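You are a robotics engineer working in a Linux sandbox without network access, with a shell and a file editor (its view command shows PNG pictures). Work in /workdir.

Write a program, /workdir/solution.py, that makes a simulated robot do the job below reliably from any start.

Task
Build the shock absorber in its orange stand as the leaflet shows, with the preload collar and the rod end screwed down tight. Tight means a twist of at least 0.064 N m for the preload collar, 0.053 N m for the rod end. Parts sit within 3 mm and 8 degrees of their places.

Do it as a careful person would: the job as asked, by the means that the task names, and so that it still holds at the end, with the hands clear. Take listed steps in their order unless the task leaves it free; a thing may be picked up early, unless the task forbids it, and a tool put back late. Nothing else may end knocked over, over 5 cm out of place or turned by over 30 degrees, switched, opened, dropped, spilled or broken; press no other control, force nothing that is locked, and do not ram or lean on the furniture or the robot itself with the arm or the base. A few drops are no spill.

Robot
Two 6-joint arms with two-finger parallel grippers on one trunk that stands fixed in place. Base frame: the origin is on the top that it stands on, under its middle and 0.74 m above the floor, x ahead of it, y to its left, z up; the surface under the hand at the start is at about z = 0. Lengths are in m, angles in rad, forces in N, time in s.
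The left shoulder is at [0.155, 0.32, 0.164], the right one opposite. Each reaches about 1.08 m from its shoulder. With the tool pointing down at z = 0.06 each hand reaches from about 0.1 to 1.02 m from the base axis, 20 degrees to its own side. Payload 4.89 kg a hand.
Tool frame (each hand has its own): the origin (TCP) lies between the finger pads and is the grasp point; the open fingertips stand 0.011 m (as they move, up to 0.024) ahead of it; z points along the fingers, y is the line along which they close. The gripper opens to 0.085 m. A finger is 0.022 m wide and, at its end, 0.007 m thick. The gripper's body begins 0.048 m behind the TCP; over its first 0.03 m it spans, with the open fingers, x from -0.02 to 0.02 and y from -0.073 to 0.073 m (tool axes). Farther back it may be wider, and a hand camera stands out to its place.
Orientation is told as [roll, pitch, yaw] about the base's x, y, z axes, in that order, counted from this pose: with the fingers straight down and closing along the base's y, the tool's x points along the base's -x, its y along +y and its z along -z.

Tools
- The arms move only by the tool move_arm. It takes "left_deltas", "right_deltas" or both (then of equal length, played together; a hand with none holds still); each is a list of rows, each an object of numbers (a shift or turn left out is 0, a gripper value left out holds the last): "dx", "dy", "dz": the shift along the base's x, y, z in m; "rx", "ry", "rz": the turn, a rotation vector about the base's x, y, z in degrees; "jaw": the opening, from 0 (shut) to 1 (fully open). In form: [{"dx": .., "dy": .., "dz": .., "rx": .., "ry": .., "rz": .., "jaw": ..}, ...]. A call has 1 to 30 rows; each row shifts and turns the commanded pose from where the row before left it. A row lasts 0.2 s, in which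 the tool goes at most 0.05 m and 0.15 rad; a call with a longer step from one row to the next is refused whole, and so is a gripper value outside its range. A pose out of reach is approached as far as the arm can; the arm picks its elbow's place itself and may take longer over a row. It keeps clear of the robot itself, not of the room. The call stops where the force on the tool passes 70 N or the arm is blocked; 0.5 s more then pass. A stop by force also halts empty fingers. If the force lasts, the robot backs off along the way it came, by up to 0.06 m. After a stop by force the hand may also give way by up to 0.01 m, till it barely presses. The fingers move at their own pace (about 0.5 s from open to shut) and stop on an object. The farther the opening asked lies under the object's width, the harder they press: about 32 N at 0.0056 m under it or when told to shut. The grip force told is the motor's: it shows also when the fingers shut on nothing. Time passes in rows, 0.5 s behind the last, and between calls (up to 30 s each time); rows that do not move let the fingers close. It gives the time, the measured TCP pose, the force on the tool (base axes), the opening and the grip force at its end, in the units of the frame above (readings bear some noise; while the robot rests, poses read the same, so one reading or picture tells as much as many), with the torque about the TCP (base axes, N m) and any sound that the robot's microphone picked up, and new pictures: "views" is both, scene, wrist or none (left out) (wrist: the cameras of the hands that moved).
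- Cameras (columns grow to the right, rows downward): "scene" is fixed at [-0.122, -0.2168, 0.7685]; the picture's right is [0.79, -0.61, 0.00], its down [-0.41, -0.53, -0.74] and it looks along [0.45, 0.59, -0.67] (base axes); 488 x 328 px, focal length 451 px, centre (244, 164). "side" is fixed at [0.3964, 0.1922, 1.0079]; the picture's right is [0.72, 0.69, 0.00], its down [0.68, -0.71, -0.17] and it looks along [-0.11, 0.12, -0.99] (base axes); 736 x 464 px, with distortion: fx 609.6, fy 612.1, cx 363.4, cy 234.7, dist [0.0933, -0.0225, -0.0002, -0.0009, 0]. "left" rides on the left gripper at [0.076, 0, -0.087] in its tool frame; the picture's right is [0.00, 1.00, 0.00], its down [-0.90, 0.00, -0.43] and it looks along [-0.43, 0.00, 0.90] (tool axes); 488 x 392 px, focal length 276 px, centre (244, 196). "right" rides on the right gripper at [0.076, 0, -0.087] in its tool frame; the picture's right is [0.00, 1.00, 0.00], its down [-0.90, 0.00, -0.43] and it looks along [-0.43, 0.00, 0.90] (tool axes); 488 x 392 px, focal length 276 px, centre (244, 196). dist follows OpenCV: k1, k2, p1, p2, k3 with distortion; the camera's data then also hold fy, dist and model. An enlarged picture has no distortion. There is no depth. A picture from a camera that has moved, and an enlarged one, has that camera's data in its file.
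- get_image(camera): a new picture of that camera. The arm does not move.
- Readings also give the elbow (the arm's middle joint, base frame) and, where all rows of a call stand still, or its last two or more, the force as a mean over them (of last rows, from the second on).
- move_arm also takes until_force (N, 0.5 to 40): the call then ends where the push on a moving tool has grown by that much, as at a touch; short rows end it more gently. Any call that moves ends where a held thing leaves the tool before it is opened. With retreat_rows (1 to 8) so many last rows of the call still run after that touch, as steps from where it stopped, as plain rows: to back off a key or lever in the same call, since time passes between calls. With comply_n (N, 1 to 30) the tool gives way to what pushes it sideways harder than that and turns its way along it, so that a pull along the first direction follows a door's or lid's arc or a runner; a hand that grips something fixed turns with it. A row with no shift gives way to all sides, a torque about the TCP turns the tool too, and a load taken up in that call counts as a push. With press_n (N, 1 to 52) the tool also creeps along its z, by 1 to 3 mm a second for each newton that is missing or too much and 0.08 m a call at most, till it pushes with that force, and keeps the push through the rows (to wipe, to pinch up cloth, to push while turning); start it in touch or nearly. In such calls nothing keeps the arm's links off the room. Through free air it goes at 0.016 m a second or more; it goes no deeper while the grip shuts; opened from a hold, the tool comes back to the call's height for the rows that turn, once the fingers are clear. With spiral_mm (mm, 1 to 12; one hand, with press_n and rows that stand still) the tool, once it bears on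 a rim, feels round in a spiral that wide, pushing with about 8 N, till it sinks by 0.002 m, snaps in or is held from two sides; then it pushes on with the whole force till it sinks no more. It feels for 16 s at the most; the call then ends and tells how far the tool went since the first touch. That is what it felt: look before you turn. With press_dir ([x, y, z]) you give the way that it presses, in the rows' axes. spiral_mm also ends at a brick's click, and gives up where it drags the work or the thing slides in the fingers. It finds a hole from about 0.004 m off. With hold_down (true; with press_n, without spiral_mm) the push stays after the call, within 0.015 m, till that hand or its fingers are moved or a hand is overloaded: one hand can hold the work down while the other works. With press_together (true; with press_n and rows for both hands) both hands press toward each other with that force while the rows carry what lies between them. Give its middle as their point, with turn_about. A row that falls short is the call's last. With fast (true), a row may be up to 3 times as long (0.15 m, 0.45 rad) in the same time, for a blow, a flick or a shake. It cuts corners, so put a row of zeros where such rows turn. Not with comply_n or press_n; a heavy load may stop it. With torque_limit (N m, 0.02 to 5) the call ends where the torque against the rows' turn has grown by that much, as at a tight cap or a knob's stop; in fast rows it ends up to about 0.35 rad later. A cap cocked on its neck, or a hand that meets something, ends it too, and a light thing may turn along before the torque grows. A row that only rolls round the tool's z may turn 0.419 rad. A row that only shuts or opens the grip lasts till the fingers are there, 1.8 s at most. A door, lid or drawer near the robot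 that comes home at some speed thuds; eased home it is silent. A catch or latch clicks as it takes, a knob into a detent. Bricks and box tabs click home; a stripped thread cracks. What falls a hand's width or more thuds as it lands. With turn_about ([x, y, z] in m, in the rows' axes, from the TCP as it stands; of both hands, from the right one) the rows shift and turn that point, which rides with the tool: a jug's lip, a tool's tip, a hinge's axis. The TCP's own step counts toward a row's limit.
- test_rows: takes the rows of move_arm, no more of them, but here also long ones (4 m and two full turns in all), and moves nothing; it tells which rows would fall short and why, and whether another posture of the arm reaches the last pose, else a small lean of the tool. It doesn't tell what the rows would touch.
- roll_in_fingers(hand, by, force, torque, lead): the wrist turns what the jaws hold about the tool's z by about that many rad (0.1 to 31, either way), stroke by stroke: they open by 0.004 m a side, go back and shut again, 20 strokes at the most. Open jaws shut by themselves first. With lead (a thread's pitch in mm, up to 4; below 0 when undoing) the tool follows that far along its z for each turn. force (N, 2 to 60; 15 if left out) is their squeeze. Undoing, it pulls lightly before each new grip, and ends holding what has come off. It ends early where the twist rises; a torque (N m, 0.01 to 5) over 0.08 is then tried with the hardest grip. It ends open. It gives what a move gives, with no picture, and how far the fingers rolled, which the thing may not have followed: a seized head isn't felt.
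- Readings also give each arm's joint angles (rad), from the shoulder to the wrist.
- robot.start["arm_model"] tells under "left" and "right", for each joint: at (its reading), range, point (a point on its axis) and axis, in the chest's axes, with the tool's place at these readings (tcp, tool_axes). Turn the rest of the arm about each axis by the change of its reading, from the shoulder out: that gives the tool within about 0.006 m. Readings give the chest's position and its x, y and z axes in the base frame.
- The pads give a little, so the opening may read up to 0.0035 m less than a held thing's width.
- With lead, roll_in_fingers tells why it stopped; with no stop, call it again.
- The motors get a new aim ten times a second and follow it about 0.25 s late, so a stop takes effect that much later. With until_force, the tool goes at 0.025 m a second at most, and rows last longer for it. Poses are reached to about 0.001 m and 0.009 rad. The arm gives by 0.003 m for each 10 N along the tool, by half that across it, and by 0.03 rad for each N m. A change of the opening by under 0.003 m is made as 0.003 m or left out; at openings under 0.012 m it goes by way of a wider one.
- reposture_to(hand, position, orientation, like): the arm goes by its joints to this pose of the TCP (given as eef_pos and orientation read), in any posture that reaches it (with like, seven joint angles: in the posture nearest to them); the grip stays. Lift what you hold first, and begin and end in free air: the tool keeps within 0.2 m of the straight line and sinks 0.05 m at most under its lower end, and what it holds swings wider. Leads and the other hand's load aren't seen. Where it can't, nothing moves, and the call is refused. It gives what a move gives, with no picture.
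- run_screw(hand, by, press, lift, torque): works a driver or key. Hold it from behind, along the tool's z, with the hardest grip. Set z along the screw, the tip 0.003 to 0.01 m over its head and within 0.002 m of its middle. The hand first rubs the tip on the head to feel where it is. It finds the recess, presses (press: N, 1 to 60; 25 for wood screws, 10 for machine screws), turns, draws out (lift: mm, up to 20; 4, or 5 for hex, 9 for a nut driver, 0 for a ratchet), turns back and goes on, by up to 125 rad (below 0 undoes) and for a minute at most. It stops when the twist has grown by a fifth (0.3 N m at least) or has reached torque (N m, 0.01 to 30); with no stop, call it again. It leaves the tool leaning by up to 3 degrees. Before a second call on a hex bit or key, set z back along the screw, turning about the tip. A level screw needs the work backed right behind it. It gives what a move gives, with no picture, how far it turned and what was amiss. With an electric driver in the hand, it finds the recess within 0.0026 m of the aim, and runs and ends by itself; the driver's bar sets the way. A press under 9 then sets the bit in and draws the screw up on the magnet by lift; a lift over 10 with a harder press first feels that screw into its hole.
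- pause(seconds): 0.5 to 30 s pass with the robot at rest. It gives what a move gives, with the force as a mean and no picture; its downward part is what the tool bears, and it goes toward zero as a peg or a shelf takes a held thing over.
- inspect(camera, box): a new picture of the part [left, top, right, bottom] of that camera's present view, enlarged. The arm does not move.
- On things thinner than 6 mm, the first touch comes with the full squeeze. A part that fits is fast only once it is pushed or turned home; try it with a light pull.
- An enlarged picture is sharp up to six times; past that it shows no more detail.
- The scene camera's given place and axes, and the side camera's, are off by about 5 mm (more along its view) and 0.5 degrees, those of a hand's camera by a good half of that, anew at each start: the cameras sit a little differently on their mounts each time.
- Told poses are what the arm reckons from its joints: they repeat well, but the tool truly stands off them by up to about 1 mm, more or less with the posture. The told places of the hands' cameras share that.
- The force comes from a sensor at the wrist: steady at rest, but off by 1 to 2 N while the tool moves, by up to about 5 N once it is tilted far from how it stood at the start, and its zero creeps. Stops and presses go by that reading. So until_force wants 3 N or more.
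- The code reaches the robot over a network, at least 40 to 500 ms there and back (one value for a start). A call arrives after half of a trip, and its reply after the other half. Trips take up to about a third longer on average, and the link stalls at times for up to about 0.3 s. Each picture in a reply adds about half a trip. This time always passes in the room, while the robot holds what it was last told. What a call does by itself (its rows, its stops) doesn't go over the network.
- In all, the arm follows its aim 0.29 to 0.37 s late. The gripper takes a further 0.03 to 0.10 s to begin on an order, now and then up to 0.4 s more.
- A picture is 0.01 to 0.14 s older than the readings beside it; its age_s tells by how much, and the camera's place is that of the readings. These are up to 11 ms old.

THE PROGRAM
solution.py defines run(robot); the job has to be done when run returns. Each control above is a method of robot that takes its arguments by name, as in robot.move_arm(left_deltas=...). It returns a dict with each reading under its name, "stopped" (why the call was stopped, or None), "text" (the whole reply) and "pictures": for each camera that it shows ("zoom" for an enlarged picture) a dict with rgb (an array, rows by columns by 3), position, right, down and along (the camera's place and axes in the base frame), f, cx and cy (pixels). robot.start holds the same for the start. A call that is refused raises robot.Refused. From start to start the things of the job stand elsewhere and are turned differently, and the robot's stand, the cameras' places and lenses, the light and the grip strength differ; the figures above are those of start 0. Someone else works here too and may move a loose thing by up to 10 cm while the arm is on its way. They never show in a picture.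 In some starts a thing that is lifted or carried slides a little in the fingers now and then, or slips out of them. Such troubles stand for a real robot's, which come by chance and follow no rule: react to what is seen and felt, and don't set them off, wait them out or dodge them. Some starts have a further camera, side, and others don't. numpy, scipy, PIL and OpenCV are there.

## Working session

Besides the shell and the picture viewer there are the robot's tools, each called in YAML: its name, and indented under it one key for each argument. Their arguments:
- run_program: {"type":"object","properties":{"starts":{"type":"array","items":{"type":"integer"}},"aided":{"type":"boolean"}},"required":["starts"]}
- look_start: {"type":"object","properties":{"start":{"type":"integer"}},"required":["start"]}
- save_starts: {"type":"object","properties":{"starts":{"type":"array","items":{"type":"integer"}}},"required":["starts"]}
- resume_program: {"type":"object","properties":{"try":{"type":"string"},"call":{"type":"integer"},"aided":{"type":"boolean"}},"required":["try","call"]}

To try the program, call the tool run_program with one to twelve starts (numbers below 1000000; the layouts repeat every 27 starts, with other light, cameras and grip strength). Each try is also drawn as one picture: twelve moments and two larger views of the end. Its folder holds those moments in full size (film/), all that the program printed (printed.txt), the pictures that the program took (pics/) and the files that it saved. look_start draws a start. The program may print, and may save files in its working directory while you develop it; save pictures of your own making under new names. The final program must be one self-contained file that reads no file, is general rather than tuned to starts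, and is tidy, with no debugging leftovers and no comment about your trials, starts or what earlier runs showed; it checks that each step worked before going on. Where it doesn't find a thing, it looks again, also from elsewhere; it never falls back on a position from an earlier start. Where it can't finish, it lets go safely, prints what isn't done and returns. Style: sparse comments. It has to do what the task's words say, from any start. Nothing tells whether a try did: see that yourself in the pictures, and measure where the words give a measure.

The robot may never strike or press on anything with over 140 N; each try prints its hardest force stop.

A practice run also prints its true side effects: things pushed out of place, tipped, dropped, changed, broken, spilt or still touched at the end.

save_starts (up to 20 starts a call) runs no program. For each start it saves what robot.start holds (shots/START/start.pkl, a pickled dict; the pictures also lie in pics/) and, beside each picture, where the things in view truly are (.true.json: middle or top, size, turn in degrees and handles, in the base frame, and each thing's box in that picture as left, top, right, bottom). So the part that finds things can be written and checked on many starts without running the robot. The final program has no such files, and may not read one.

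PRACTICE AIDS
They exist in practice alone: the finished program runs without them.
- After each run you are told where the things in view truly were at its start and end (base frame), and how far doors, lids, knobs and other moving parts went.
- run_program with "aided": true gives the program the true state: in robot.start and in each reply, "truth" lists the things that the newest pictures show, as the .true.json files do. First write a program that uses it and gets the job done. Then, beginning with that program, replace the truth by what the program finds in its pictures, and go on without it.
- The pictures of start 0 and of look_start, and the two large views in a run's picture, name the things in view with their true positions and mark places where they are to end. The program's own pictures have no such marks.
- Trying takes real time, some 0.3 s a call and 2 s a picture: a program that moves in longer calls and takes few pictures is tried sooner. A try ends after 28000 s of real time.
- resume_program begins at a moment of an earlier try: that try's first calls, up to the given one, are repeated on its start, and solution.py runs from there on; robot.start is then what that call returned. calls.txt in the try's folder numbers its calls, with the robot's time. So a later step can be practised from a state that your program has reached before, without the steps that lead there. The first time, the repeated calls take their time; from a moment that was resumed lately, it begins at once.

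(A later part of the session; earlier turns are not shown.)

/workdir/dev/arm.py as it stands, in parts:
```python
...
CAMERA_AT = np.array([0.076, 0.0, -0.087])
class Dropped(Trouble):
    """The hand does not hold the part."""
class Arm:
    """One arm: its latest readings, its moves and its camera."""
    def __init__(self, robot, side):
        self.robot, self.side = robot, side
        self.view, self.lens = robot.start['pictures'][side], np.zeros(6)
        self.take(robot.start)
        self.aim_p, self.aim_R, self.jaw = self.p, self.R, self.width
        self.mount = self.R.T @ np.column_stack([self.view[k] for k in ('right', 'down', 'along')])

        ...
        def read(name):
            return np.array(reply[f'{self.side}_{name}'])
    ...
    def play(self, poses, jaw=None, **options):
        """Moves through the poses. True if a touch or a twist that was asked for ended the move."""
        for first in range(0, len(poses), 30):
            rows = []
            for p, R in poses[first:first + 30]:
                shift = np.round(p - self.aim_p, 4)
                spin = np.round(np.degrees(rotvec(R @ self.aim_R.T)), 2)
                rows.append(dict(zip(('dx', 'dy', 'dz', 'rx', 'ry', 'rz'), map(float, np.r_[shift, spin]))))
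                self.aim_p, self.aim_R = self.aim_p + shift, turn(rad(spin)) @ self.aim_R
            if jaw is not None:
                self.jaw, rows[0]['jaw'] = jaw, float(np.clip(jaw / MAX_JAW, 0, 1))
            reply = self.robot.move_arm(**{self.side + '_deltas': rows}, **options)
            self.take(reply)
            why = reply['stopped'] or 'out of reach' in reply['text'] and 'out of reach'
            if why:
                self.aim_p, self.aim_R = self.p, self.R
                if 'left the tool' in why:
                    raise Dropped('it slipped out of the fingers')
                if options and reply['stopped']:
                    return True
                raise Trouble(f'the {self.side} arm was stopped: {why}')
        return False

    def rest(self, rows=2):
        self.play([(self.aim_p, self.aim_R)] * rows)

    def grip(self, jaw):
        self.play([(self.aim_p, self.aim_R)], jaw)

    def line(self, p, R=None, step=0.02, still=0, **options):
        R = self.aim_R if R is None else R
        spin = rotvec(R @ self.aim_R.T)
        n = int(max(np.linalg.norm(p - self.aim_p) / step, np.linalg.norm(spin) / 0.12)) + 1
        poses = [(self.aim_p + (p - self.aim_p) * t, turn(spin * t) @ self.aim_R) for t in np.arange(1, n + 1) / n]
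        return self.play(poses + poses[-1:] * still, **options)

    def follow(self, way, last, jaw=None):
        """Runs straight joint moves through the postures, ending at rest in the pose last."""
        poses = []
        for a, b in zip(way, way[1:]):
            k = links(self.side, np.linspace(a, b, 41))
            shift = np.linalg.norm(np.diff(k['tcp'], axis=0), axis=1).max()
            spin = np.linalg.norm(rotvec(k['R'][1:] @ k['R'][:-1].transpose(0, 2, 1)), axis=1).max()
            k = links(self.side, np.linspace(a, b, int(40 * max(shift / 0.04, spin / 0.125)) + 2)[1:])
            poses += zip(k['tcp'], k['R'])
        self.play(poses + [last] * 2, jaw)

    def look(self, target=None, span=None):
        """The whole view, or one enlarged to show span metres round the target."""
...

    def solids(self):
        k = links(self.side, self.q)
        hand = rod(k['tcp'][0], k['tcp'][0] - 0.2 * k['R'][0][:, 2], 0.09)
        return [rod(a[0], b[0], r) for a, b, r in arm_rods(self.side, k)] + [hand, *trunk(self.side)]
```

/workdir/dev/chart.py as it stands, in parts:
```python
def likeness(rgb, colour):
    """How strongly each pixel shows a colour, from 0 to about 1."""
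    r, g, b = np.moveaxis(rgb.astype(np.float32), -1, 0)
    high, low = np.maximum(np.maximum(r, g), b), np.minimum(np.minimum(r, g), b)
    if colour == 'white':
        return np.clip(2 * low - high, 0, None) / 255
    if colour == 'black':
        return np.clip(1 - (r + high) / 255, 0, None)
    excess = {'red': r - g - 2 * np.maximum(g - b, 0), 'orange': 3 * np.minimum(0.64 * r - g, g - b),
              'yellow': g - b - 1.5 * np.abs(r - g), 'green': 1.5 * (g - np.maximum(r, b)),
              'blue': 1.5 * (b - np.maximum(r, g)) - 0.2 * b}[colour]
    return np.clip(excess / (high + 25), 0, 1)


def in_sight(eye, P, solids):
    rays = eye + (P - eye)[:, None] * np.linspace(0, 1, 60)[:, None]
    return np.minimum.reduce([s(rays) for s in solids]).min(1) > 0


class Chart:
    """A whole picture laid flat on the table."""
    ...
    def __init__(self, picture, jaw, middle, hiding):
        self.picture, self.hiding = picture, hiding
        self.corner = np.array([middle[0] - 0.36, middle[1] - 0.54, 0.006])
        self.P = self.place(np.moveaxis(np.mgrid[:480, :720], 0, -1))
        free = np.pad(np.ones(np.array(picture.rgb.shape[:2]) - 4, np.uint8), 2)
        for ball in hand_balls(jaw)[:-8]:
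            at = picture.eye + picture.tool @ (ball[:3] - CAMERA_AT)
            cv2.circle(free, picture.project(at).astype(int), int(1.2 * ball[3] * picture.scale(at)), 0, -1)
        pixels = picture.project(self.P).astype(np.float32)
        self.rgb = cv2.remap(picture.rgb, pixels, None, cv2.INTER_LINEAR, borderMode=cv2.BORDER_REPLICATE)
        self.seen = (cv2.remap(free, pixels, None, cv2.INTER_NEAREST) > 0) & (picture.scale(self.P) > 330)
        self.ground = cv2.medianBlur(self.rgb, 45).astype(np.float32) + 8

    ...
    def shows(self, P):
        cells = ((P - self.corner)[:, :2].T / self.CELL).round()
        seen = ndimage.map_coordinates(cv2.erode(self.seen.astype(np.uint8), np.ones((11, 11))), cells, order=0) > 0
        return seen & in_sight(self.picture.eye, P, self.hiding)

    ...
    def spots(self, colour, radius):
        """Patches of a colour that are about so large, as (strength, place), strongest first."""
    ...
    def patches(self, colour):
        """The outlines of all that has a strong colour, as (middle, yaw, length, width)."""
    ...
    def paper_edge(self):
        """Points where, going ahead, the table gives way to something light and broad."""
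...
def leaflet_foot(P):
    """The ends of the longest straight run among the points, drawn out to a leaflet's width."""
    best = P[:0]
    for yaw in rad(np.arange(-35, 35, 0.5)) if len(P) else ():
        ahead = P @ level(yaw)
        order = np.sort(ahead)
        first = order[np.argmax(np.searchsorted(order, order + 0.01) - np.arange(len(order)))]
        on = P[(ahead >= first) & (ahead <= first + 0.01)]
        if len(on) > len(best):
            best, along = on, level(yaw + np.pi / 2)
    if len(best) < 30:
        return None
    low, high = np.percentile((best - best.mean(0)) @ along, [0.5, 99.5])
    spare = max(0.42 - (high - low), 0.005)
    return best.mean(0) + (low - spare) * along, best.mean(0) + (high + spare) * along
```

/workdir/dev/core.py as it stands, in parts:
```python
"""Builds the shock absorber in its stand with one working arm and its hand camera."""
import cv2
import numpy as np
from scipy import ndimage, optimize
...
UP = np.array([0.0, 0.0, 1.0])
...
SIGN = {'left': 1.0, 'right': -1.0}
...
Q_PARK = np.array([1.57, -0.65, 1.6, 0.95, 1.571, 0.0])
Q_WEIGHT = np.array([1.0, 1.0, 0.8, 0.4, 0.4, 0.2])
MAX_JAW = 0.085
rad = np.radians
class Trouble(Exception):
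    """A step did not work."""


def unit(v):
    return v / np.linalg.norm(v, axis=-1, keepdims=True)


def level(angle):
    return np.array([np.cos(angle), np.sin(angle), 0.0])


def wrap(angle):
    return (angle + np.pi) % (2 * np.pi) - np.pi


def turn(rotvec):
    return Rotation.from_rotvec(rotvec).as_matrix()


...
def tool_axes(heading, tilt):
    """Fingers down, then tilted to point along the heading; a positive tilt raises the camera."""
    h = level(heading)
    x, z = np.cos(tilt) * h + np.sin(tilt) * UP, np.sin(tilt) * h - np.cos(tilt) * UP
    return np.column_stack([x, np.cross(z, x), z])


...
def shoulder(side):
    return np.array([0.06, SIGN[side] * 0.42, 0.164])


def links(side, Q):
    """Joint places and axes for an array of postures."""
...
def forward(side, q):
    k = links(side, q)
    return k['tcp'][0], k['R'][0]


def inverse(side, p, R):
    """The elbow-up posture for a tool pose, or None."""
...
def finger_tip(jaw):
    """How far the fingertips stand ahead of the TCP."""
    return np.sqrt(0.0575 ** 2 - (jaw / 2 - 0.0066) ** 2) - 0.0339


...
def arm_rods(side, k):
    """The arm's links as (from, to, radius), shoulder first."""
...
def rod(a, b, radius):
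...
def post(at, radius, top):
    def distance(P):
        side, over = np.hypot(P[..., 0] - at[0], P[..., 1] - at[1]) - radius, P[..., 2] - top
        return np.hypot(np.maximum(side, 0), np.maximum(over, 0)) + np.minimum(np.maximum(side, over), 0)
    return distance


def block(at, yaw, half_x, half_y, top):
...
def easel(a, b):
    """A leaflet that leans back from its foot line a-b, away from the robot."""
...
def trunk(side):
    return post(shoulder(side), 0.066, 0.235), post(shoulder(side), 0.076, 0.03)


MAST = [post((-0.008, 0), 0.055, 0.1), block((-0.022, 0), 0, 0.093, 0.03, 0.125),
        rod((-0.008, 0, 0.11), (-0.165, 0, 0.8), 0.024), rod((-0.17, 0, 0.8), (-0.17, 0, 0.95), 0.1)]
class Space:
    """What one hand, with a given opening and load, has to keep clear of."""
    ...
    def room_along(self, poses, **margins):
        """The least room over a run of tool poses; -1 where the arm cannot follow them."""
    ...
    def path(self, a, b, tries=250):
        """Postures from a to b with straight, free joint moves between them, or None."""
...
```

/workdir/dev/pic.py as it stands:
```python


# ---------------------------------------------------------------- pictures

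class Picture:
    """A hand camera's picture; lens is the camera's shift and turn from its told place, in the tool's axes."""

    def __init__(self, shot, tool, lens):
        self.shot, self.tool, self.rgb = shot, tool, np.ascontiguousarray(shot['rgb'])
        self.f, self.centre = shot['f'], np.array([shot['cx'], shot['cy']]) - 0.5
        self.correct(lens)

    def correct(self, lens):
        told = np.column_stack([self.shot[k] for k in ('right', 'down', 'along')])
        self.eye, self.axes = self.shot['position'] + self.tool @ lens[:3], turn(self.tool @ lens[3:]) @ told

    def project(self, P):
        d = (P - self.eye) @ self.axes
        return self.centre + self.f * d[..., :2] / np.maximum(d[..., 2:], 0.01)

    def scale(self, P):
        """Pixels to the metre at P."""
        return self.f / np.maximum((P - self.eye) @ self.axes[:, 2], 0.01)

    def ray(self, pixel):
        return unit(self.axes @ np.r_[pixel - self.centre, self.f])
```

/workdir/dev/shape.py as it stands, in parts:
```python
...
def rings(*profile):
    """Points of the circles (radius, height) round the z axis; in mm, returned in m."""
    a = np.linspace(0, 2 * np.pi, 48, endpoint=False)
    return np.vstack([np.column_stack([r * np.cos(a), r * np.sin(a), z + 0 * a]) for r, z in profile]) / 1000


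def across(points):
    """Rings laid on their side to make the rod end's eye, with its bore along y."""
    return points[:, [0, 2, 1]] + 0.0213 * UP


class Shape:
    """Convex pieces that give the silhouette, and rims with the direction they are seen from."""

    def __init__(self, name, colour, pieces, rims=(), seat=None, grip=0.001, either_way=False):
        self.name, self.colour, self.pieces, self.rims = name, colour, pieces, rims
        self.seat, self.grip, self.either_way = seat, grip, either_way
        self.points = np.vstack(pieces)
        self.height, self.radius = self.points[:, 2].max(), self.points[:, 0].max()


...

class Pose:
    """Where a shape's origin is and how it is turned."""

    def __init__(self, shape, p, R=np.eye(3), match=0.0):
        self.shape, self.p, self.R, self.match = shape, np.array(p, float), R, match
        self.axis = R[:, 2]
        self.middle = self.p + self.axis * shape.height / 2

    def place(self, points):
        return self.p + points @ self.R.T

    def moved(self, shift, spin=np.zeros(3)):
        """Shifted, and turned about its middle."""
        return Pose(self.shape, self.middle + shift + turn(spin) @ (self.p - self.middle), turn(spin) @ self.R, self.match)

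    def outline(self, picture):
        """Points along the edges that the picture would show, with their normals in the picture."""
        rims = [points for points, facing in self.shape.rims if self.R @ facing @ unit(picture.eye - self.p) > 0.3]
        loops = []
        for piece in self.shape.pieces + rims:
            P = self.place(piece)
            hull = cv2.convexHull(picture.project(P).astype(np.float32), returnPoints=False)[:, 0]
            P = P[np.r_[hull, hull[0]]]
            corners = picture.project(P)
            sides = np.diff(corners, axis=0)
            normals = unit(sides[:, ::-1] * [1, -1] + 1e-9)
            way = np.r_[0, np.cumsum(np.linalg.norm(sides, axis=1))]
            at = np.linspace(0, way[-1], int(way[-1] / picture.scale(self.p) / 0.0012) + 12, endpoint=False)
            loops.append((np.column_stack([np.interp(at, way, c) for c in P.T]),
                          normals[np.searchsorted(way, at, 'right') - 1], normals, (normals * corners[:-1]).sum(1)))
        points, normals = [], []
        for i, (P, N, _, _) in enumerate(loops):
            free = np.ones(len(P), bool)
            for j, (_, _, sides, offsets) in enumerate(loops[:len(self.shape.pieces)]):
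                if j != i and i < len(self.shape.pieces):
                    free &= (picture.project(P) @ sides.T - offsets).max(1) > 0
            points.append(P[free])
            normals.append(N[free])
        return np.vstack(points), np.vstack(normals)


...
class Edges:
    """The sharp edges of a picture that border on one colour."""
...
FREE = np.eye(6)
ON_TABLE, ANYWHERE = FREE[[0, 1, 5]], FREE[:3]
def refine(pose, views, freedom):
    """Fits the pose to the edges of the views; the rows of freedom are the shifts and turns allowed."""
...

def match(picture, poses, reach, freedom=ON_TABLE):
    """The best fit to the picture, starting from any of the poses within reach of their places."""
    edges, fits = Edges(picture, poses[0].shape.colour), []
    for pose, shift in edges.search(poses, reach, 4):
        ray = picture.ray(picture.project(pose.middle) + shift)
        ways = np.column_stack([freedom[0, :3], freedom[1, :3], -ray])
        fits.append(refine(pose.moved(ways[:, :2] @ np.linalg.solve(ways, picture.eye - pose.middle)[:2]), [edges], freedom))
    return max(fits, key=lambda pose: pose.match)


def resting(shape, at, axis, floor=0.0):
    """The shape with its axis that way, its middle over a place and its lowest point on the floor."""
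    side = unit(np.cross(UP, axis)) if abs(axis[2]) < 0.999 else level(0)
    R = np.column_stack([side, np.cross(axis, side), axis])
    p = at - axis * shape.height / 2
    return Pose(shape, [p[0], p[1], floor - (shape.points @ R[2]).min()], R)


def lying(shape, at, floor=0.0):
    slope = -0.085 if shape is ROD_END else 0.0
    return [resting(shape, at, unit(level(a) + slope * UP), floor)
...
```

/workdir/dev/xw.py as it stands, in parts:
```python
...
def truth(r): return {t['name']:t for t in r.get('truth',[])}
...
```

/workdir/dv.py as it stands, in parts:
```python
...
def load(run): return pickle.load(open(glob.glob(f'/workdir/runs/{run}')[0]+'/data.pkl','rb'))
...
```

```bash
cd /workdir && python3 - <<'E'
s=open('dev/shape.py').read()
old=s[s.index("class Shape:"):s.index("class Pose:")]
new='''def rims(facing, *profile):
    return [(rings(circle), facing * UP) for circle in profile]


class Shape:
    """Convex pieces that give the silhouette, and rims with the direction they are seen from.

    seat is the height of its foot on the stack; hold is the place on its axis for the fingers.
    """

    def __init__(self, name, colour, pieces, rims=(), seat=None, hold=0.009, either_way=False):
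        self.name, self.colour, self.pieces, self.rims = name, colour, pieces, list(rims)
        self.seat, self.hold, self.either_way = seat, hold, either_way
        self.points = np.vstack(pieces)
        self.height, self.width = self.points[:, 2].max(), 2 * pieces[0][:, 0].max()


COLLAR = Shape('preload collar', 'red', [rings((14.8, 0), (14.8, 8.5)), rings((11.4, 8.5), (11.4, 12.5))],
               rims(1, (10.3, 12.5), (14.6, 8.5)) + rims(-1, (10.3, 0), (14.6, 0)), seat=0.0442)
SHORT_SPRING = Shape('short spring', 'yellow', [rings((13.5, 0.8), (13.5, 17.2))],
                     seat=0.049, hold=0.011, either_way=True)
COUPLER = Shape('spring coupler', 'white', [rings((14.1, 3.6), (14.1, 9.4)), rings((11, 0), (11, 13))],
                rims(1, (10.5, 13), (14.1, 9.4)) + rims(-1, (10.5, 0), (14.1, 3.6)), seat=0.0635, either_way=True)
BUMP_STOP = Shape('bump stop', 'green', [rings((6.5, 0), (6.5, 8.5), (5, 13))],
                  rims(1, (2.2, 12.7), (5, 13)) + rims(-1, (2.2, 0), (6.5, 0)), seat=0.092, hold=0.008)
LONG_SPRING = Shape('long spring', 'blue', [rings((13.5, 0.8), (13.5, 45.2))],
                    seat=0.073, hold=0.026, either_way=True)
SEAT = Shape('spring seat', 'black', [rings((14.2, 3), (14.2, 8.2), (3, 12)), rings((11.3, 0), (11.3, 3))],
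             rims(1, (2.2, 12), (14.2, 8.2)) + rims(-1, (2.2, 0), (11.3, 0), (14.2, 3)), seat=0.1155)
ROD_END = Shape('rod end', 'black',
                [rings((5, 0), (5, 10.4)), rings((4.4, 10.4), (4.4, 18)), across(rings((6, -3.3), (6, 3.3)))],
                [(across(rings((3, 3.4 * s))), np.array([0, s, 0])) for s in (-1, 1)], seat=0.1318, hold=0.0065)
PARTS = [COLLAR, SHORT_SPRING, COUPLER, BUMP_STOP, LONG_SPRING, SEAT, ROD_END]
STAND = Shape('stand', 'orange', [np.vstack([rings((5, 0), (5, 6)) + [x, y, 0] for x in (-0.026, 0.026)
                                             for y in (-0.033, 0.033)])])
CAP = Shape('cap', 'red', [rings((7.5, 0), (7.5, 6.7))], rims(1, (7.5, 6.7)), seat=0.085)
ROD_TIP = Shape('rod', 'white', [rings((2, -1.5), (2, -0.5))], seat=0.135)


'''
s=s.replace(old,new)
s=s.replace('''    def outline(self, picture):''','''    def on_tool(self, p, R):
        """This pose, given in the tool's frame, with the tool at p, R."""
        return Pose(self.shape, p + R @ self.p, R @ self.R, self.match)

    def in_tool(self, p, R):
        return self.on_tool(-R.T @ p, R.T)

    def foot(self):
        return self.place(self.shape.points)[:, 2].min()

    def lean(self, heading):
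        """The angle from upright to the axis, toward the heading."""
        return np.arctan2(self.axis @ level(heading), self.axis[2])

    def outline(self, picture):''')
s=s.replace("def match(picture, poses, reach, freedom=ON_TABLE):","def match(edges, poses, reach, freedom=ON_TABLE):")
s=s.replace("    edges, fits = Edges(picture, poses[0].shape.colour), []\n","    picture, fits = edges.picture, []\n")
s+='''

def identify(edges, shape, at):
    """The part as it rests near a place: standing, upside down or lying."""
    fits = [match(edges, lying(shape, at), 0.02)]
    if shape is not ROD_END:
        fits += [match(edges, [resting(shape, at, axis)], 0.02) for axis in (UP, -UP)[:2 - shape.either_way]]
    log('identify', shape.name, [round(f.match, 2) for f in fits])
    return max(fits, key=lambda pose: pose.match + 0.04 * (pose.axis[2] > 0.9))
'''
open('dev/shape.py','w').write(s)

s=open('dev/chart.py').read()
s=s.replace("3 * np.minimum(0.64 * r - g, g - b)","4 * np.minimum(0.66 * r - g, g - b)")
s=s.replace("& (picture.scale(self.P) > 330)","& steep")
s=s.replace("        self.seen = (cv2.remap(free","        steep = unit(picture.eye - self.P)[..., 2] > 0.6\n        self.seen = (cv2.remap(free")
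s=s.replace('''    low, high = np.percentile((best - best.mean(0)) @ along, [0.5, 99.5])
''','''    order = np.sort((best - best.mean(0)) @ along)
    last = np.searchsorted(order, order + 0.43)
    first = np.argmax(last - np.arange(len(order)))
    low, high = order[first], order[last[first] - 1]
''')
open('dev/chart.py','w').write(s)
s=open('dev/arm.py').read()
s=s.replace('''    def follow(self''','''    def settle(self, p, R):
        """Goes there, then makes up for what the arm fell short."""
        self.line(p, R, still=2)
        self.line(2 * p - self.p, still=1)

    def lower(self, depth):
        """Goes straight down; True if it touched something on the way."""
        return self.line(self.aim_p - depth * UP, step=0.002, until_force=4)

    def follow(self''')
s=s.replace("self.aim_p, self.aim_R, self.jaw = self.p, self.R, self.width","self.aim_p, self.aim_R, self.jaw, self.held = self.p, self.R, self.width, None")
s=s.replace('''                if 'left the tool' in why:
''','''                if 'left the tool' in why:
                    self.held = None
''')
open('dev/arm.py','w').write(s)
E
cat > dev/job.py <<'E'


# ---------------------------------------------------------------- the table

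def barrier(x, top):
    """Everything ahead of x, up to a height."""
    return block((x + 1, 0), 0, 1, 3, top)


def bearing(v):
    return np.arctan2(v[1], v[0])


def apart(a, b):
    return np.linalg.norm((a - b)[:2])


class Table:
    """What is known of the table: the stand, the fixed things, and all that lies about."""

    def __init__(self):
        self.stand, self.stack_top = None, 0.092
        self.fixed = [barrier(0.3, 0.27), barrier(0.7, 3)]
        self.patches, self.spots = [], {shape: [] for shape in PARTS}

    def stand_solids(self):
        if self.stand is None:
            return []
        at, yaw = self.stand.p, bearing(self.stand.R[:, 0])
        return [block(at, yaw, 0.031, 0.038, 0.008), block(at, yaw, 0.02, 0.02, 0.037),
                post(at, 0.015, self.stack_top), post(at, 0.004, 0.137)]

    def update(self, chart):
        """Replaces what was known by what the chart shows."""
        def unseen(things):
            return [t for t in things if not chart.shows(t[1][None])[0]]

        plate = self.stand_solids()[0]
        self.patches = unseen(self.patches)
        for colour in ('red', 'orange', 'yellow', 'green', 'blue'):
            for middle, yaw, length, width in chart.patches(colour):
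                if plate(middle) > 0.004 and chart.shows(middle[None])[0]:
                    top = 0.047 if colour == 'blue' else 0.02
                    self.patches.append((block(middle, yaw, length / 2, width / 2, top), middle, top))
        for shape, old in self.spots.items():
            self.spots[shape] = unseen(old) + chart.spots(shape.colour, max(shape.width, shape.height / 1.5) / 2)

    def candidates(self, shape, without=()):
        """The likeliest places of a part first."""
        def promise(spot):
            return spot[0] / (1 + (apart(spot[1], self.stand.p) / 0.4) ** 6)

        places = []
        for _, at in sorted(self.spots[shape], key=promise, reverse=True):
            if all(apart(at, other) > 0.02 for other in places + list(without)):
                places.append(at)
        return places

    def loose(self, but, low=True):
        """Solids for the loose things, but for the one at a place; with low False, the tall ones alone."""
        things = [(solid, at) for solid, at, top in self.patches if low or top > 0.03]
        for shape, count in ((COUPLER, 1), (SEAT, 2), (ROD_END, 1)):
            if low and shape in self.spots:
                things += [(post(at, 0.016, 0.014), at) for at in self.candidates(shape)[:count]]
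        return [solid for solid, at in things if but is None or apart(at, but) > 0.024]


# ---------------------------------------------------------------- the job

TILT = rad(38.6)  # at this tilt the camera stands straight over what the fingers hold
SIGHT = rad(12.8)
HEADINGS = rad(np.arange(-180, 180, 10))
HOVER = 0.075
FAIR_MATCH = 0.42


def view_poses(side, target, distance, leans, headings):
    """Tool poses that see the target clear of the fingers, leaning from straight down by so many degrees."""
    away = bearing(target - shoulder(side))
    for lean in rad(leans):
        for way in rad([0, 45, -45, 90, -90, 135, -135, 180] if lean else [0]):
            for heading in headings:
                R = turn(lean * level(away + way - np.pi / 2)) @ tool_axes(heading, SIGHT)
                yield target - R @ (CAMERA_AT + distance * np.array([-np.sin(SIGHT), 0, np.cos(SIGHT)])), R


def fingers_at(point, heading, tilt, width):
    """The tool pose that brings the low end of the pads to a point."""
    R, share = tool_axes(heading, tilt), np.clip(tilt / TILT, -1, 1)
    rise = 0.011 * (1 - abs(share)) * abs(np.sin(tilt))
    return point + rise * UP - R @ [-0.011 * share, 0, finger_tip(width)], R


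def grasp_pose(part, heading, tilt):
    point = part.p + part.shape.hold * part.axis
    point[2] = max(part.foot() + 0.001, point[2] - 0.008, 0.001)
    return fingers_at(point, heading, tilt, part.shape.width)


def grasp_headings(part):
    if abs(part.axis[2]) > 0.9:
        return HEADINGS
    return bearing(part.axis) + np.array([0, np.pi])


def fitting_tilts(shape):
    """The range of tilts in which the hand can put this part on the stack."""
    return rad([-62, -38]) if shape is ROD_END else TILT + rad([-10, 10])


class Builder:
    def __init__(self, robot):
        self.arms = {side: Arm(robot, side) for side in SIGN}
        self.table = Table()
        self.worker = self.active = None

    # moving about

    def other(self, arm):
        return self.arms['left' if arm.side == 'right' else 'right']

    def space(self, arm, solids, jaw=None, load=None):
        other = self.other(arm)
        robot = other.solids(Q_PARK if other is self.active else other.q) + MAST
        ball = load and [[*load.middle, np.hypot(load.shape.width, load.shape.height) / 2]]
        return Space(arm.side, arm.jaw if jaw is None else jaw, self.table.fixed + solids, robot, ball)

    def airspace(self, arm, jaw=None):
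        """The space above all loose things."""
        return self.space(arm, self.table.stand_solids() + [barrier(-1, 0.047)], max(arm.jaw, jaw or 0), arm.held)

    def park(self, arm):
        way = self.airspace(arm).path(arm.q, Q_PARK, 100)
        if way:
            arm.follow(way, forward(arm.side, Q_PARK))

    def go(self, arm, poses, jaw=None, nearest=True):
        """Takes the hand to one of the poses, the other arm making way; False if none can be reached."""
        if self.active is not arm:
            self.active = arm
            self.park(self.other(arm))
        space = self.airspace(arm, jaw)
        goals = [(q, pose) for pose in poses for q in [inverse(arm.side, *pose)] if q is not None]
        if nearest:
            goals.sort(key=lambda goal: np.abs((goal[0] - arm.q) * Q_WEIGHT).sum())
        margins = {} if len(goals) > 1 else dict(tips=0, hand=0)
        free = (goal for goal in goals if space.room(goal[0], **margins)[0] > 0)
        for q, pose in islice(free, 4):
            way = space.path(arm.q, q)
            if way:
                arm.follow(way, pose, jaw)
                return True
        return False

    def travel(self, arm, pose, jaw=None):
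        if not self.go(arm, [pose], jaw):
            raise Trouble('there is no free way for the arm')

    # looking

    def chart(self, arm, middle):
        other = self.other(arm)
        hiding = other.solids(other.q) + arm.solids(arm.q)[:6] + MAST + self.table.stand_solids()[1:]
        return Chart(arm.look(), arm.jaw, middle, hiding + self.table.screens)

    def find_stand(self):
        for side, y in (('right', 0.1), ('right', -0.2), ('left', 0.3), ('left', 0.0), ('right', 0.3)):
            arm, middle = self.arms[side], np.array([0.28, y, 0])
            if not self.go(arm, view_poses(side, middle, 0.55, [0, 10], rad([180, 0, 160, -160])), nearest=False):
                continue
            for at, _, length, width in self.chart(arm, middle).patches('orange'):
                if 0.04 < min(length, width) and max(length, width) < 0.11:
                    guesses = [Pose(STAND, at * [1, 1, 0], turn(yaw * UP)) for yaw in rad(np.arange(-90, 90, 10))]
                    stand = match(Edges(arm.look(at, 0.15), STAND.colour), guesses, 0.025)
                    log('stand', stand)
                    if stand.match > 0.3:
                        self.table.stand = stand
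                        return
        raise Trouble('the stand was not found')

    def survey(self, ahead, aside):
        """Looks the table over from four places round the stand."""
        arm, at, charts = self.worker, self.table.stand.p, []
        for x, y in ((ahead, -aside), (-0.8 * ahead, -aside), (-0.8 * ahead, aside), (ahead, aside)):
            poses = view_poses(arm.side, at + [x, y, 0], 0.45, [0, 10, 20, 30], rad([180, 0, 160, -160]))
            if self.go(arm, poses, MAX_JAW, nearest=False):
                charts.append(self.chart(arm, at))
        return charts

    def map_table(self):
        table, at = self.table, self.table.stand.p
        table.fixed = [barrier(at[0] + 0.09, 0.27), barrier(at[0] + 0.39, 3)]
        charts = self.survey(0.11, 0.17)
        edge = np.vstack([chart.paper_edge() for chart in charts] + [at])
        foot = leaflet_foot(edge[(np.abs(edge - at - [0.2, 0, 0]) < [0.15, 0.46, 1]).all(1)])
        log('leaflet', foot)
        if foot:
            sides = [block(at + [1.15, y, 0], 0, 1, 1, 0.27) for y in (-1.45, 1.45)]
            table.fixed = [easel(*foot), table.fixed[1]] + sides
            table.screens = [easel(*(end - [0.005, 0, 0] for end in foot))] + table.fixed[1:]
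        for chart in charts:
            chart.hiding += table.screens
            table.update(chart)

    def over_rod(self, heading, height=0.15):
        return fingers_at(np.r_[self.rod[:2], height], heading, TILT, 0.03)

    def plan_swing(self):
        """The widest clockwise run of headings, half a turn at most, in which the hand can work low on the stand."""
        arm, space = self.worker, self.space(self.worker, self.table.loose(None, low=False), 0.04)
        free = [space.room_along([self.over_rod(h + d, z) for d in rad([5, -5]) for z in (0.04, 0.1, 0.2)]) > 0
                for h in HEADINGS]
        runs = [(np.cumprod(np.roll(free[::-1], i + 1)).sum(), h) for i, h in enumerate(HEADINGS)]
        count, first = max(runs)
        if count < 5:
            raise Trouble('there is no room to work round the stand')
        self.heading = first - rad(5) * (count - 1)
        self.swing = min(rad(10) * (count - 1), np.pi)
        log('swing', arm.side, np.degrees(self.heading), np.degrees(self.swing), count)

    def calibrate(self):
        """Finds the camera's true place, and the body's, from views of the red cap from all round."""
        arm, sightings = self.worker, []
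        cap = Pose(CAP, self.rod * [1, 1, 0] + CAP.seat * UP)
        slanted = list(view_poses(arm.side, cap.middle, 0.26, [35], HEADINGS[::4]))
        stops = [[self.over_rod(self.heading + share * self.swing, 0.17)] for share in (0.5, -0.5, 0)]
        stops += [[(p, R) for p, R in slanted if abs(wrap(bearing(p + R @ CAMERA_AT - cap.p) - way)) < 0.9]
                  for way in rad([70, 180, -70])]
        for poses in stops:
            if self.go(arm, poses, MAX_JAW):
                picture = arm.look(cap.middle, 0.06)
                seen = match(Edges(picture, CAP.colour), [cap], 0.018)
                log('cap', seen, picture)
                if seen.match > FAIR_MATCH:
                    sightings.append((picture, picture.project(seen.middle)))
                    cap = seen if len(sightings) == 1 else cap
        if len(sightings) < 3:
            raise Trouble('the shock body was not seen well')

        def misses(x):
            point, off = cap.middle + x[6:] / 1000, []
            for picture, pixel in sightings:
                picture.correct(x[:6] / 1000)
                off += list((picture.project(point) - pixel) / picture.scale(point) / 0.0004)
            return np.r_[off, x / [2.5, 2.5, 2.5, 4, 4, 4, 20, 20, 0.4]]

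        x = optimize.least_squares(misses, np.zeros(9), loss='soft_l1').x / 1000
        log('lens', x * 1000, misses(x * 1000)[:-9] * 0.4)
        arm.lens, self.rod = x[:6], np.r_[cap.p[:2] + x[6:8], ROD_TIP.seat]
        self.travel(arm, self.over_rod(self.heading))
        guess = Pose(STAND, self.rod * [1, 1, 0], self.table.stand.R)
        self.table.stand = match(Edges(arm.look(guess.p, 0.11), STAND.colour), [guess], 0.003)
        log('stand', self.table.stand)
        self.find_tip(arm.look(self.rod, 0.03))

    def find_tip(self, picture):
        tip = match(Edges(picture, ROD_TIP.colour), [Pose(ROD_TIP, self.rod)], 0.003)
        log('tip', tip, picture)
        if tip.match > FAIR_MATCH:
            self.rod = tip.p

    def peer(self, shape, at):
        """Looks at a place from aside; gives the part and the picture's edges, or None."""
        table, round_it = self.table, at + rings((18, 0))[::6]
        for arm in (self.worker, self.other(self.worker)):
            poses = [(p, R) for p, R in view_poses(arm.side, at, 0.26, [35], HEADINGS[::3])]
            clear = [(p, R) for p, R in poses
                     if in_sight(p + R @ CAMERA_AT, round_it + 0.008 * UP, table.stand_solids()[1:] + table.screens).all()]
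            if self.go(arm, clear, MAX_JAW) or self.go(arm, poses, MAX_JAW):
                table.update(self.chart(arm, table.stand.p))
                edges = Edges(arm.look(at, 0.09), shape.colour)
                part = identify(edges, shape, at)
                log('peer', part, edges.picture)
                return (part, edges) if part.match > FAIR_MATCH else None
        return None

    def find(self, shape):
        for ahead, aside in ((0, 0), (0.11, 0.17), (0.06, 0.08), (0.16, 0.33)):
            for chart in self.survey(ahead, aside) if ahead else ():
                self.table.update(chart)
            tried = []
            for _ in range(4):
                for at in self.table.candidates(shape, tried)[:1]:
                    found = self.peer(shape, at)
                    if found:
                        return found
                    tried.append(at)
        raise Lost(f'the {shape.name} was not found')

    # handling

    def opening(self, arm, shape):
        return shape.width + (0.01 if arm is self.worker else 0.016)

    def grasps(self, arm, part, tilts, low=True):
        """The free grasps, as (heading, tilt, posture)."""
        solids = self.table.stand_solids() + self.table.loose(part.middle, low)
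        space = self.space(arm, solids, self.opening(arm, part.shape))
        for tilt in tilts:
            for heading in grasp_headings(part):
                p, R = grasp_pose(part, heading, tilt)
                poses = [(p + z * UP, R) for z in (0, 0.012, 0.03, 0.05, HOVER)]
                room = space.room_along(poses, tips=0.002, hand=0.005, floor=-0.01)
                if room > 0:
                    yield heading, tilt, room, inverse(arm.side, p, R)

    def fitting_grasp(self, part, low=True):
        """The best grasp from which the worker can put the part straight on the stack, or None."""
        least, most = fitting_tilts(part.shape)
        tilts = rad([53, 50, 56, 45, 40, 35]) if part.shape is ROD_END else [TILT]
        for tilt in tilts if (abs(part.axis[2]) < 0.5 if part.shape is ROD_END else part.axis[2] > 0.95) else ():
            found = [g for g in self.grasps(self.worker, part, [tilt], low) if least < tilt + part.lean(g[0]) < most]
            if found:
                return min(found, key=lambda g: np.abs((g[3] - self.worker.q) * Q_WEIGHT).sum() - 400 * min(g[2], 0.004))[:2]
        return None

    def pick(self, arm, part, side_view, heading, tilt):
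        shape = part.shape
        p, R = grasp_pose(part, heading, tilt)
        self.travel(arm, (p + HOVER * UP, R), self.opening(arm, shape))
        edges = Edges(arm.look(part.middle, 0.03 + shape.height), shape.colour)
        seen = match(edges, [part], 0.01)
        log('hover', seen, edges.picture)
        if seen.match < FAIR_MATCH - 0.07:
            raise Trouble('it is no longer where it was seen')
        both = refine(seen, [edges, side_view], FREE if shape is ROD_END else FREE[[0, 1, 2, 5]])
        log('both', both)
        if abs(seen.axis[2]) < 0.9:
            heading += wrap(bearing(seen.axis) - bearing(part.axis))
        p, R = grasp_pose(seen, heading, tilt)
        top = seen.place(shape.points)[:, 2].max()
        arm.line(p + HOVER * UP, R)
        arm.settle(p + (top + 0.004) * UP, R)
        if arm.lower(top + 0.004):
            if arm.p[2] > p[2] + 0.003:
                raise Trouble('the fingers came down on something')
            arm.line(arm.p + 0.0005 * UP)
        held = seen.in_tool(arm.p, arm.R)
        arm.grip(max(shape.width - 0.008, 0) if shape.width > 0.02 else 0)
        log('grip', arm.width, arm.squeeze, arm.p - p)
        arm.held = held.moved(np.array([0, -held.middle[1], 0]))
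        self.check_hold(arm)
        arm.line(arm.aim_p + HOVER * UP)
        self.check_hold(arm)

    def check_hold(self, arm):
        if not -0.0045 < arm.width - arm.held.shape.width < 0.003:
            arm.held = None
            raise Dropped('the fingers do not hold it')

    def measure_held(self, arm):
        """Sees where the part now sits in the fingers."""
        self.check_hold(arm)
        part = arm.held.on_tool(arm.p, arm.R)
        edges = Edges(arm.look(part.middle, 0.045), part.shape.colour)
        axes = edges.picture.axes.T
        shifts, spins = np.hstack([axes, 0 * axes]), np.hstack([0 * axes, axes])
        seen = match(edges, [part], 0.008, np.vstack([shifts, spins[:1]] if part.shape.height > 0.015 else shifts))
        log('held', seen, edges.picture, part)
        if seen.match < FAIR_MATCH - 0.07:
            return False
        arm.held = seen.in_tool(arm.p, arm.R)
        return True

    def upright_pose(self, held, point, heading):
        """The tool pose that holds the part upright with its foot at a point."""
        R = tool_axes(heading, np.arctan2(held.axis[0], -held.axis[2]))
        return point - R @ held.p, R

    def thread(self, heading):
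        """Lowers the held part over the rod until it rests on the stack."""
        arm, shape = self.worker, self.worker.held.shape
        self.travel(arm, self.upright_pose(arm.held, self.rod + 0.03 * UP, heading))
        if shape is ROD_END:
            nudges, play = [d * level(heading) for d in (0, 0, 0.002, -0.002, 0.004, -0.004)], 0.0017
        else:
            nudges, play = [0 * UP] * 2 + [0.0009 * level(heading + a) for a in rad([0, 180, 90, 270])], 0.007
        for nudge in nudges:
            arm.line(*self.upright_pose(arm.held, self.rod + 0.012 * UP, heading), still=2)
            self.measure_held(arm)
            arm.settle(*self.upright_pose(arm.held, self.rod + nudge + 0.008 * UP, heading))
            touched = arm.lower(self.rod[2] + 0.008 - shape.seat + (0.003 if shape is ROD_END else 0.008))
            foot = arm.held.on_tool(arm.p, arm.R).p
            log('lowered', touched, foot - self.rod * [1, 1, 0], shape.seat, arm.force)
            if touched and foot[2] < shape.seat + play:
                return
            arm.line(arm.aim_p + (self.rod[2] + 0.012 - foot[2]) * UP, step=0.006)
        raise Trouble('it would not go over the rod')

    def release(self, arm):
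        width, arm.held = arm.held.shape.width, None
        arm.grip(width + 0.01)

    def on_stack(self, shape):
        """The part's pose on the rod as seen from above, or None."""
        arm = self.worker
        self.travel(arm, self.over_rod(self.heading), 0.05)
        picture = arm.look(self.rod, 0.04)
        edges = Edges(picture, shape.colour)
        heights = np.arange(shape.seat - 0.004, 0.137, 0.004)
        seen = match(edges, [Pose(shape, np.r_[self.rod[:2], z]) for z in heights], 0.003, ANYWHERE)
        log('stack', seen, picture)
        self.find_tip(picture)
        return seen if seen.match > FAIR_MATCH else None

    def tighten_collar(self):
        arm, turned, tight = self.worker, 0.0, 0

        def pose(heading):
            return self.over_rod(heading, COLLAR.seat + 0.001 - 0.001 * min(turned / (2 * np.pi), 4))

        def swing(way):
            arm.play([pose(self.heading + way * self.swing * t) for t in np.linspace(-0.5, 0.5, 27)])

        def twist():
            arm.rest(3)
            return (arm.moment + np.cross(arm.p - self.rod, arm.force))[2]

        self.travel(arm, self.over_rod(self.heading + self.swing / 2), 0.04)
        arm.line(*pose(self.heading + self.swing / 2), step=0.01, until_force=8)
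        while turned < rad(6.1 * 360):
            arm.grip(COLLAR.width - 0.008)
            if abs(arm.width - COLLAR.width) > 0.003:
                raise Trouble('the fingers did not close on the collar')
            turned += self.swing
            swing(-1)
            moving = arm.moment[2]
            held = twist()
            arm.grip(0.04)
            held -= twist()
            log('collar', round(turned / 2 / np.pi, 2), round(held, 3), moving, arm.force)
            tight += held > 0.07 and turned > rad(3.5 * 360)
            if tight == 2:
                arm.line(*self.over_rod(self.heading - self.swing / 2))
                return
            swing(1)
        raise Trouble('the collar did not come tight')

    def rod_end_heading(self):
        """A heading for setting the rod end down, such that its eye comes parallel as it comes tight."""
        arm = self.worker
        space = self.space(arm, [], load=arm.held)
        for turns in sorted(np.arange(0.25, 0.6, 0.02), key=lambda t: abs(t - 0.42)):
            for half in (0, np.pi):
                heading = self.eye_heading + 2 * np.pi * turns + half
                p, R = self.upright_pose(arm.held, self.rod, heading)
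                if space.room_along([(p + z * UP, R) for z in (-0.005, 0.04)] + [(p - 0.05 * R[:, 2], R)]) > 0:
                    log('rod end heading', turns, np.degrees(heading))
                    return heading
        raise Trouble('there is no room to set the rod end on the rod')

    def tighten_rod_end(self, bore):
        """Turns the rod end by the flats of its eye, stopping only where the eye is parallel to the lower one."""
        arm, turned = self.worker, 0.0

        def pose(heading, lift=0.0):
            height = 0.15 + lift - 0.0007 * min(turned / (2 * np.pi), 6.5)
            return fingers_at(np.r_[self.rod[:2], height], heading, 0, 0.007)

        def swing(start, stop, step):
            arm.play([pose(h) for h in np.linspace(start, stop, int(abs(stop - start) / step) + 2)[1:]])

        space = self.space(arm, [], 0.022)
        ends = self.eye_heading + rad([90, -90])
        end = max(ends, key=lambda e: space.room_along([pose(e + a) for a in np.linspace(0, np.pi, 13)]))
        start = end + (bore + np.pi / 2 - end) % np.pi
        self.travel(arm, pose(start, 0.03), 0.022)
        arm.settle(*pose(start, 0.014))
        if arm.lower(0.014):
            raise Trouble('the fingers came down on the rod end')
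        while turned < rad(7.2 * 360):
            arm.grip(0)
            if not 0.004 < arm.width < 0.009:
                raise Trouble('the fingers did not close on the eye')
            turned += start - end
            swing(start, end, 0.3 if turned < rad(5.5 * 360) else 0.12)
            twist, width = arm.moment[2], arm.width
            arm.grip(0.022)
            twist -= arm.moment[2]
            log('rod end', round(turned / 2 / np.pi, 2), round(twist, 3), width)
            if twist > 0.08 and turned > rad(5 * 360):
                arm.line(*pose(end, 0.05))
                return
            start = end + np.pi
            swing(end, start, 0.4)
        raise Trouble('the rod end did not come tight')

    def recover(self):
        arm = self.active
        arm.held = None
        if arm.jaw < arm.width + 0.002 or arm.width < 0.02:
            arm.grip(min(arm.width + 0.012, MAX_JAW))
        if arm.p[2] < 0.18:
            near = apart(arm.p, self.rod) < 0.04
            arm.line(arm.aim_p + max((0.18 if near else 0.09) - arm.p[2], 0) * UP)

    def fit(self, shape):
        for _ in range(8):
            try:
                part, side_view = self.find(shape)
                grasp = self.fitting_grasp(part) or self.fitting_grasp(part, low=False)
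                if not grasp:
                    raise Lost('no grasp')
                self.pick(self.worker, part, side_view, *grasp)
                heading = self.rod_end_heading() if shape is ROD_END else self.heading
                self.thread(heading)
                self.release(self.worker)
                arm = self.worker
                if shape is ROD_END:
                    arm.line(arm.aim_p - 0.05 * arm.aim_R[:, 2], still=2)
                    log('rod end on', arm.look(self.rod + 0.01 * UP, 0.05))
                    self.table.stack_top = 0.16
                    self.tighten_rod_end(heading)
                    return
                arm.line(arm.aim_p + (0.165 - arm.p[2]) * UP)
                if self.on_stack(shape):
                    if shape is COLLAR:
                        self.tighten_collar()
                        self.on_stack(shape)
                    self.table.stack_top = max(self.table.stack_top, shape.seat + shape.height + 0.001)
                    del self.table.spots[shape]
                    return
            except Lost:
                raise
            except Trouble as trouble:
                print(f'{shape.name}: {trouble}; trying again')
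                self.recover()
        raise Trouble(f'the {shape.name} could not be fitted')

    def build(self):
        self.find_stand()
        stand = self.table.stand
        self.worker = self.arms['left' if stand.p[1] < 0 else 'right']
        self.rod = np.r_[stand.p[:2], ROD_TIP.seat]
        self.map_table()
        self.plan_swing()
        self.calibrate()
        self.eye_heading = bearing(self.table.stand.R[:, 0])
        for shape in PARTS:
            self.fit(shape)
        self.park(self.worker)


def run(robot):
    try:
        Builder(robot).build()
        print('The shock absorber is built.')
    except Trouble as trouble:
        print(f'Not done: {trouble}')
E
python3 - <<'E'
s=open('/workdir/dev/job.py').read()
s=s.replace("self.fixed = [barrier(0.3, 0.27), barrier(0.7, 3)]\n","self.fixed, self.screens = [barrier(0.3, 0.27), barrier(0.7, 3)], []\n")
open('/workdir/dev/job.py','w').write(s)
s=open('/workdir/dev/core.py').read()
s=s.replace('import cv2\n','from itertools import islice\n\nimport cv2\n')
s=s.replace('''    """A step did not work."""
''','''    """A step did not work."""


class Lost(Trouble):
    """A part is nowhere to be seen, or cannot be taken."""
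''')
open('/workdir/dev/core.py','w').write(s)
s=open('/workdir/dev/arm.py').read()
old=s[s.index("    def solids(self):"):]
s=s.replace(old,'''    def solids(self, q):
        k = links(self.side, q)
        hand = rod(k['tcp'][0], k['tcp'][0] - 0.2 * k['R'][0][:, 2], 0.09)
        return list(trunk(self.side)) + [rod(a[0], b[0], r) for a, b, r in arm_rods(self.side, k)] + [hand]
''')
open('/workdir/dev/arm.py','w').write(s)
E
cat > dev/hook.py <<'E'


import pickle,time,traceback
np.set_printoptions(precision=4, suppress=True, linewidth=200)
class Rec:
    def __init__(s,robot): s.r=robot; s.start=robot.start; s.Refused=robot.Refused; s.truth={}; s.n=0; s.note(robot.start)
    def note(s,r):
        s.t=r.get('t',0); s.last=r
        for t in r.get('truth') or []:
            n=t['name']
            if n=='leaflet' and abs(t['yaw']+90)<.1 and t['centre'][0] in(0.619,0.569) and t['centre'][1]<-0.3: n='leaflet2'
            s.truth[n]=dict(t,n=s.n)
        for w in ('crack','thud','click'):
            if w in r.get('text',''): log('SOUND',[l for l in r['text'].splitlines() if w in l])
        if r.get('stopped') and 'touch' not in r['stopped']: log('STOP',r['stopped'][:150])
        return r
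    def __getattr__(s,k):
        def f(**kw):
            s.n+=1; return s.note(getattr(s.r,k)(**kw))
        return f
DATA=[]; REC=None; LOG=None
def show(a):
    if isinstance(a,Pose):
        s='<%s %s ax %s m %.2f'%(a.shape.name,(a.middle*1000).round(1),a.axis.round(2),a.match)
        if a.shape is STAND: s+=' yaw %.1f'%np.degrees(bearing(a.R[:,0]))
        t=REC.truth.get('shock body' if a.shape in (STAND,CAP,ROD_TIP) else a.shape.name)
        if t: s+=' err %s tilt %s%s'%(((a.middle-t['centre'])*1000).round(1)[:3 if a.shape in PARTS else 2],t['tilt'],'' if t['n']>=REC.n-1 else ' OLD')
        return s+'>'
    return '' if isinstance(a,Picture) else str(a)
def log(tag,*a):
    print('%3d %5.0f'%(REC.n,REC.t),tag,*map(show,a),file=LOG,flush=True)
    for p in a:
        if isinstance(p,Picture):
            DATA.append(dict(tag=tag,n=REC.n,shot=p.shot,R=p.tool,eye=p.eye,axes=p.axes,truth=dict(REC.truth),poses=[(x.shape.name,x.p,x.R,x.match) for x in a if isinstance(x,Pose)]))
real_run=run
def run(robot):
    global REC,LOG
    LOG=open('log.txt','w'); REC=Rec.__new__(Rec); REC.__init__(robot)
    try: (globals().get('experiment') or real_run)(REC)
    except Exception: traceback.print_exc(); print(traceback.format_exc()[-900:])
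    pickle.dump(DATA,open('data.pkl','wb'))
    print('calls',REC.n,'t',REC.t,'cpu %.0f'%time.process_time())
E
cat > mk.sh <<'E'
#!/bin/bash
cd /workdir/dev; cat core.py pic.py chart.py shape.py arm.py job.py hook.py "$@" > ../solution.py; python3 -m py_compile ../solution.py; python3 -m pyflakes ../solution.py 2>/dev/null
E
./mk.sh; wc solution.py; sed -i "s/a=links/a=links/" t1.py
```

```text
 1340  7619 63167 solution.py
```

run_program:
  starts: [18,1]
  aided: true

```text
start 18: the program ran to its end; ended at 427 s after 208 calls; force stops 0; side effects: none; picture: runs/028_start18/film.png
truly, at the start (base frame, m): short spring middle [0.194, 0.008, 0.009], turned 167.0 degrees; spring coupler middle [0.198, -0.14, 0.007], turned -76.0 degrees; bump stop middle [0.33, 0.047, 0.007], turned -139.0 degrees; long spring middle [0.451, -0.238, 0.023], turned -110.0 degrees; spring seat middle [0.335, -0.404, 0.006], turned -38.0 degrees; preload collar middle [0.281, -0.256, 0.006], turned 68.0 degrees; rod end middle [0.393, -0.149, 0.005], turned 29.0 degrees; shock body middle [0.3, -0.13, 0.075], turned -90.0 degrees; leaflet middle [0.618, 0.044, 0.133], turned -93.0 degrees; gearbox cover middle [0.375, -0.578, 0.016], turned -87.0 degrees; peg stand middle [0.36, -0.32, 0.009], turned -90.0 degrees; skate bearing middle [0.276, -0.538, 0.017], turned -90.0 degrees; leaflet middle [0.619, -0.82, 0.133], turned -90.0 degrees
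truly, at the end (base frame, m): short spring middle [0.3, -0.13, 0.058], turned -166.0 degrees; spring coupler middle [0.3, -0.13, 0.07], turned -76.0 degrees; bump stop middle [0.41, -0.021, 0.006], turned 3.0 degrees; long spring middle [0.451, -0.238, 0.023], turned -110.0 degrees; spring seat middle [0.335, -0.404, 0.006], turned -38.0 degrees; preload collar middle [0.3, -0.13, 0.047], turned 37.0 degrees; rod end middle [0.393, -0.149, 0.005], turned 29.0 degrees; shock body middle [0.3, -0.13, 0.075], turned -90.0 degrees; leaflet middle [0.618, 0.044, 0.133], turned -93.0 degrees; peg stand middle [0.36, -0.32, 0.009], turned -90.0 degrees
bump stop: it would not go over the rod; trying again
Not done: no grasp
calls 208 t 0 cpu 14

start 1: the program ran to its end; ended at 636 s after 228 calls; force stops 0; side effects: none; picture: runs/028_start1/film.png
truly, at the start (base frame, m): short spring middle [0.204, 0.198, 0.009], turned -9.0 degrees; spring coupler middle [0.191, 0.343, 0.007], turned 35.0 degrees; bump stop middle [0.094, 0.249, 0.007], turned -74.0 degrees; long spring middle [0.376, 0.332, 0.023], turned 156.0 degrees; spring seat middle [0.172, 0.046, 0.006], turned -1.0 degrees; preload collar middle [0.245, 0.111, 0.006], turned 142.0 degrees; rod end middle [0.306, 0.353, 0.005], turned 64.0 degrees; peg stand middle [0.31, 0.08, 0.009], turned -90.0 degrees; leaflet middle [0.53, 0.405, 0.133], turned -89.0 degrees; shock body middle [0.25, 0.27, 0.075], turned -90.0 degrees; gearbox cover middle [0.325, -0.178, 0.016], turned -87.0 degrees; skate bearing middle [0.226, -0.138, 0.017], turned -90.0 degrees; skate bearing middle [0.184, -0.138, 0.017], turned -90.0 degrees; skate bearing middle [0.226, -0.18, 0.017], turned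 -90.0 degrees; bearing rack middle [0.205, -0.18, 0.009], turned -90.0 degrees; skate bearing middle [0.184, -0.18, 0.017], turned -90.0 degrees
truly, at the end (base frame, m): short spring middle [0.204, 0.198, 0.009], turned -9.0 degrees; spring coupler middle [0.191, 0.343, 0.007], turned 35.0 degrees; bump stop middle [0.094, 0.249, 0.007], turned -74.0 degrees; long spring middle [0.376, 0.332, 0.023], turned 156.0 degrees; spring seat middle [0.172, 0.046, 0.006], turned -1.0 degrees; preload collar middle [0.25, 0.27, 0.047], turned 86.0 degrees; rod end middle [0.306, 0.353, 0.005], turned 64.0 degrees; skate bearing middle [0.226, -0.138, 0.017], turned -90.0 degrees; peg stand middle [0.31, 0.08, 0.009], turned -90.0 degrees; skate bearing middle [0.184, -0.138, 0.017], turned -90.0 degrees; skate bearing middle [0.226, -0.18, 0.017], turned -90.0 degrees; skate bearing middle [0.184, -0.18, 0.017], turned -90.0 degrees; bearing rack middle [0.205, -0.18, 0.009], turned -90.0 degrees; gearbox cover middle [0.325, -0.178, 0.016], turned -87.0 degrees; skate bearing middle [0.226, -0.222, 0.017], turned -90.0 degrees; skate bearing middle [0.184, -0.222, 0.017], turned -90.0 degrees
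preload collar: the collar did not come tight; trying again
Not done: the preload collar was not found
calls 228 t 0 cpu 29
```

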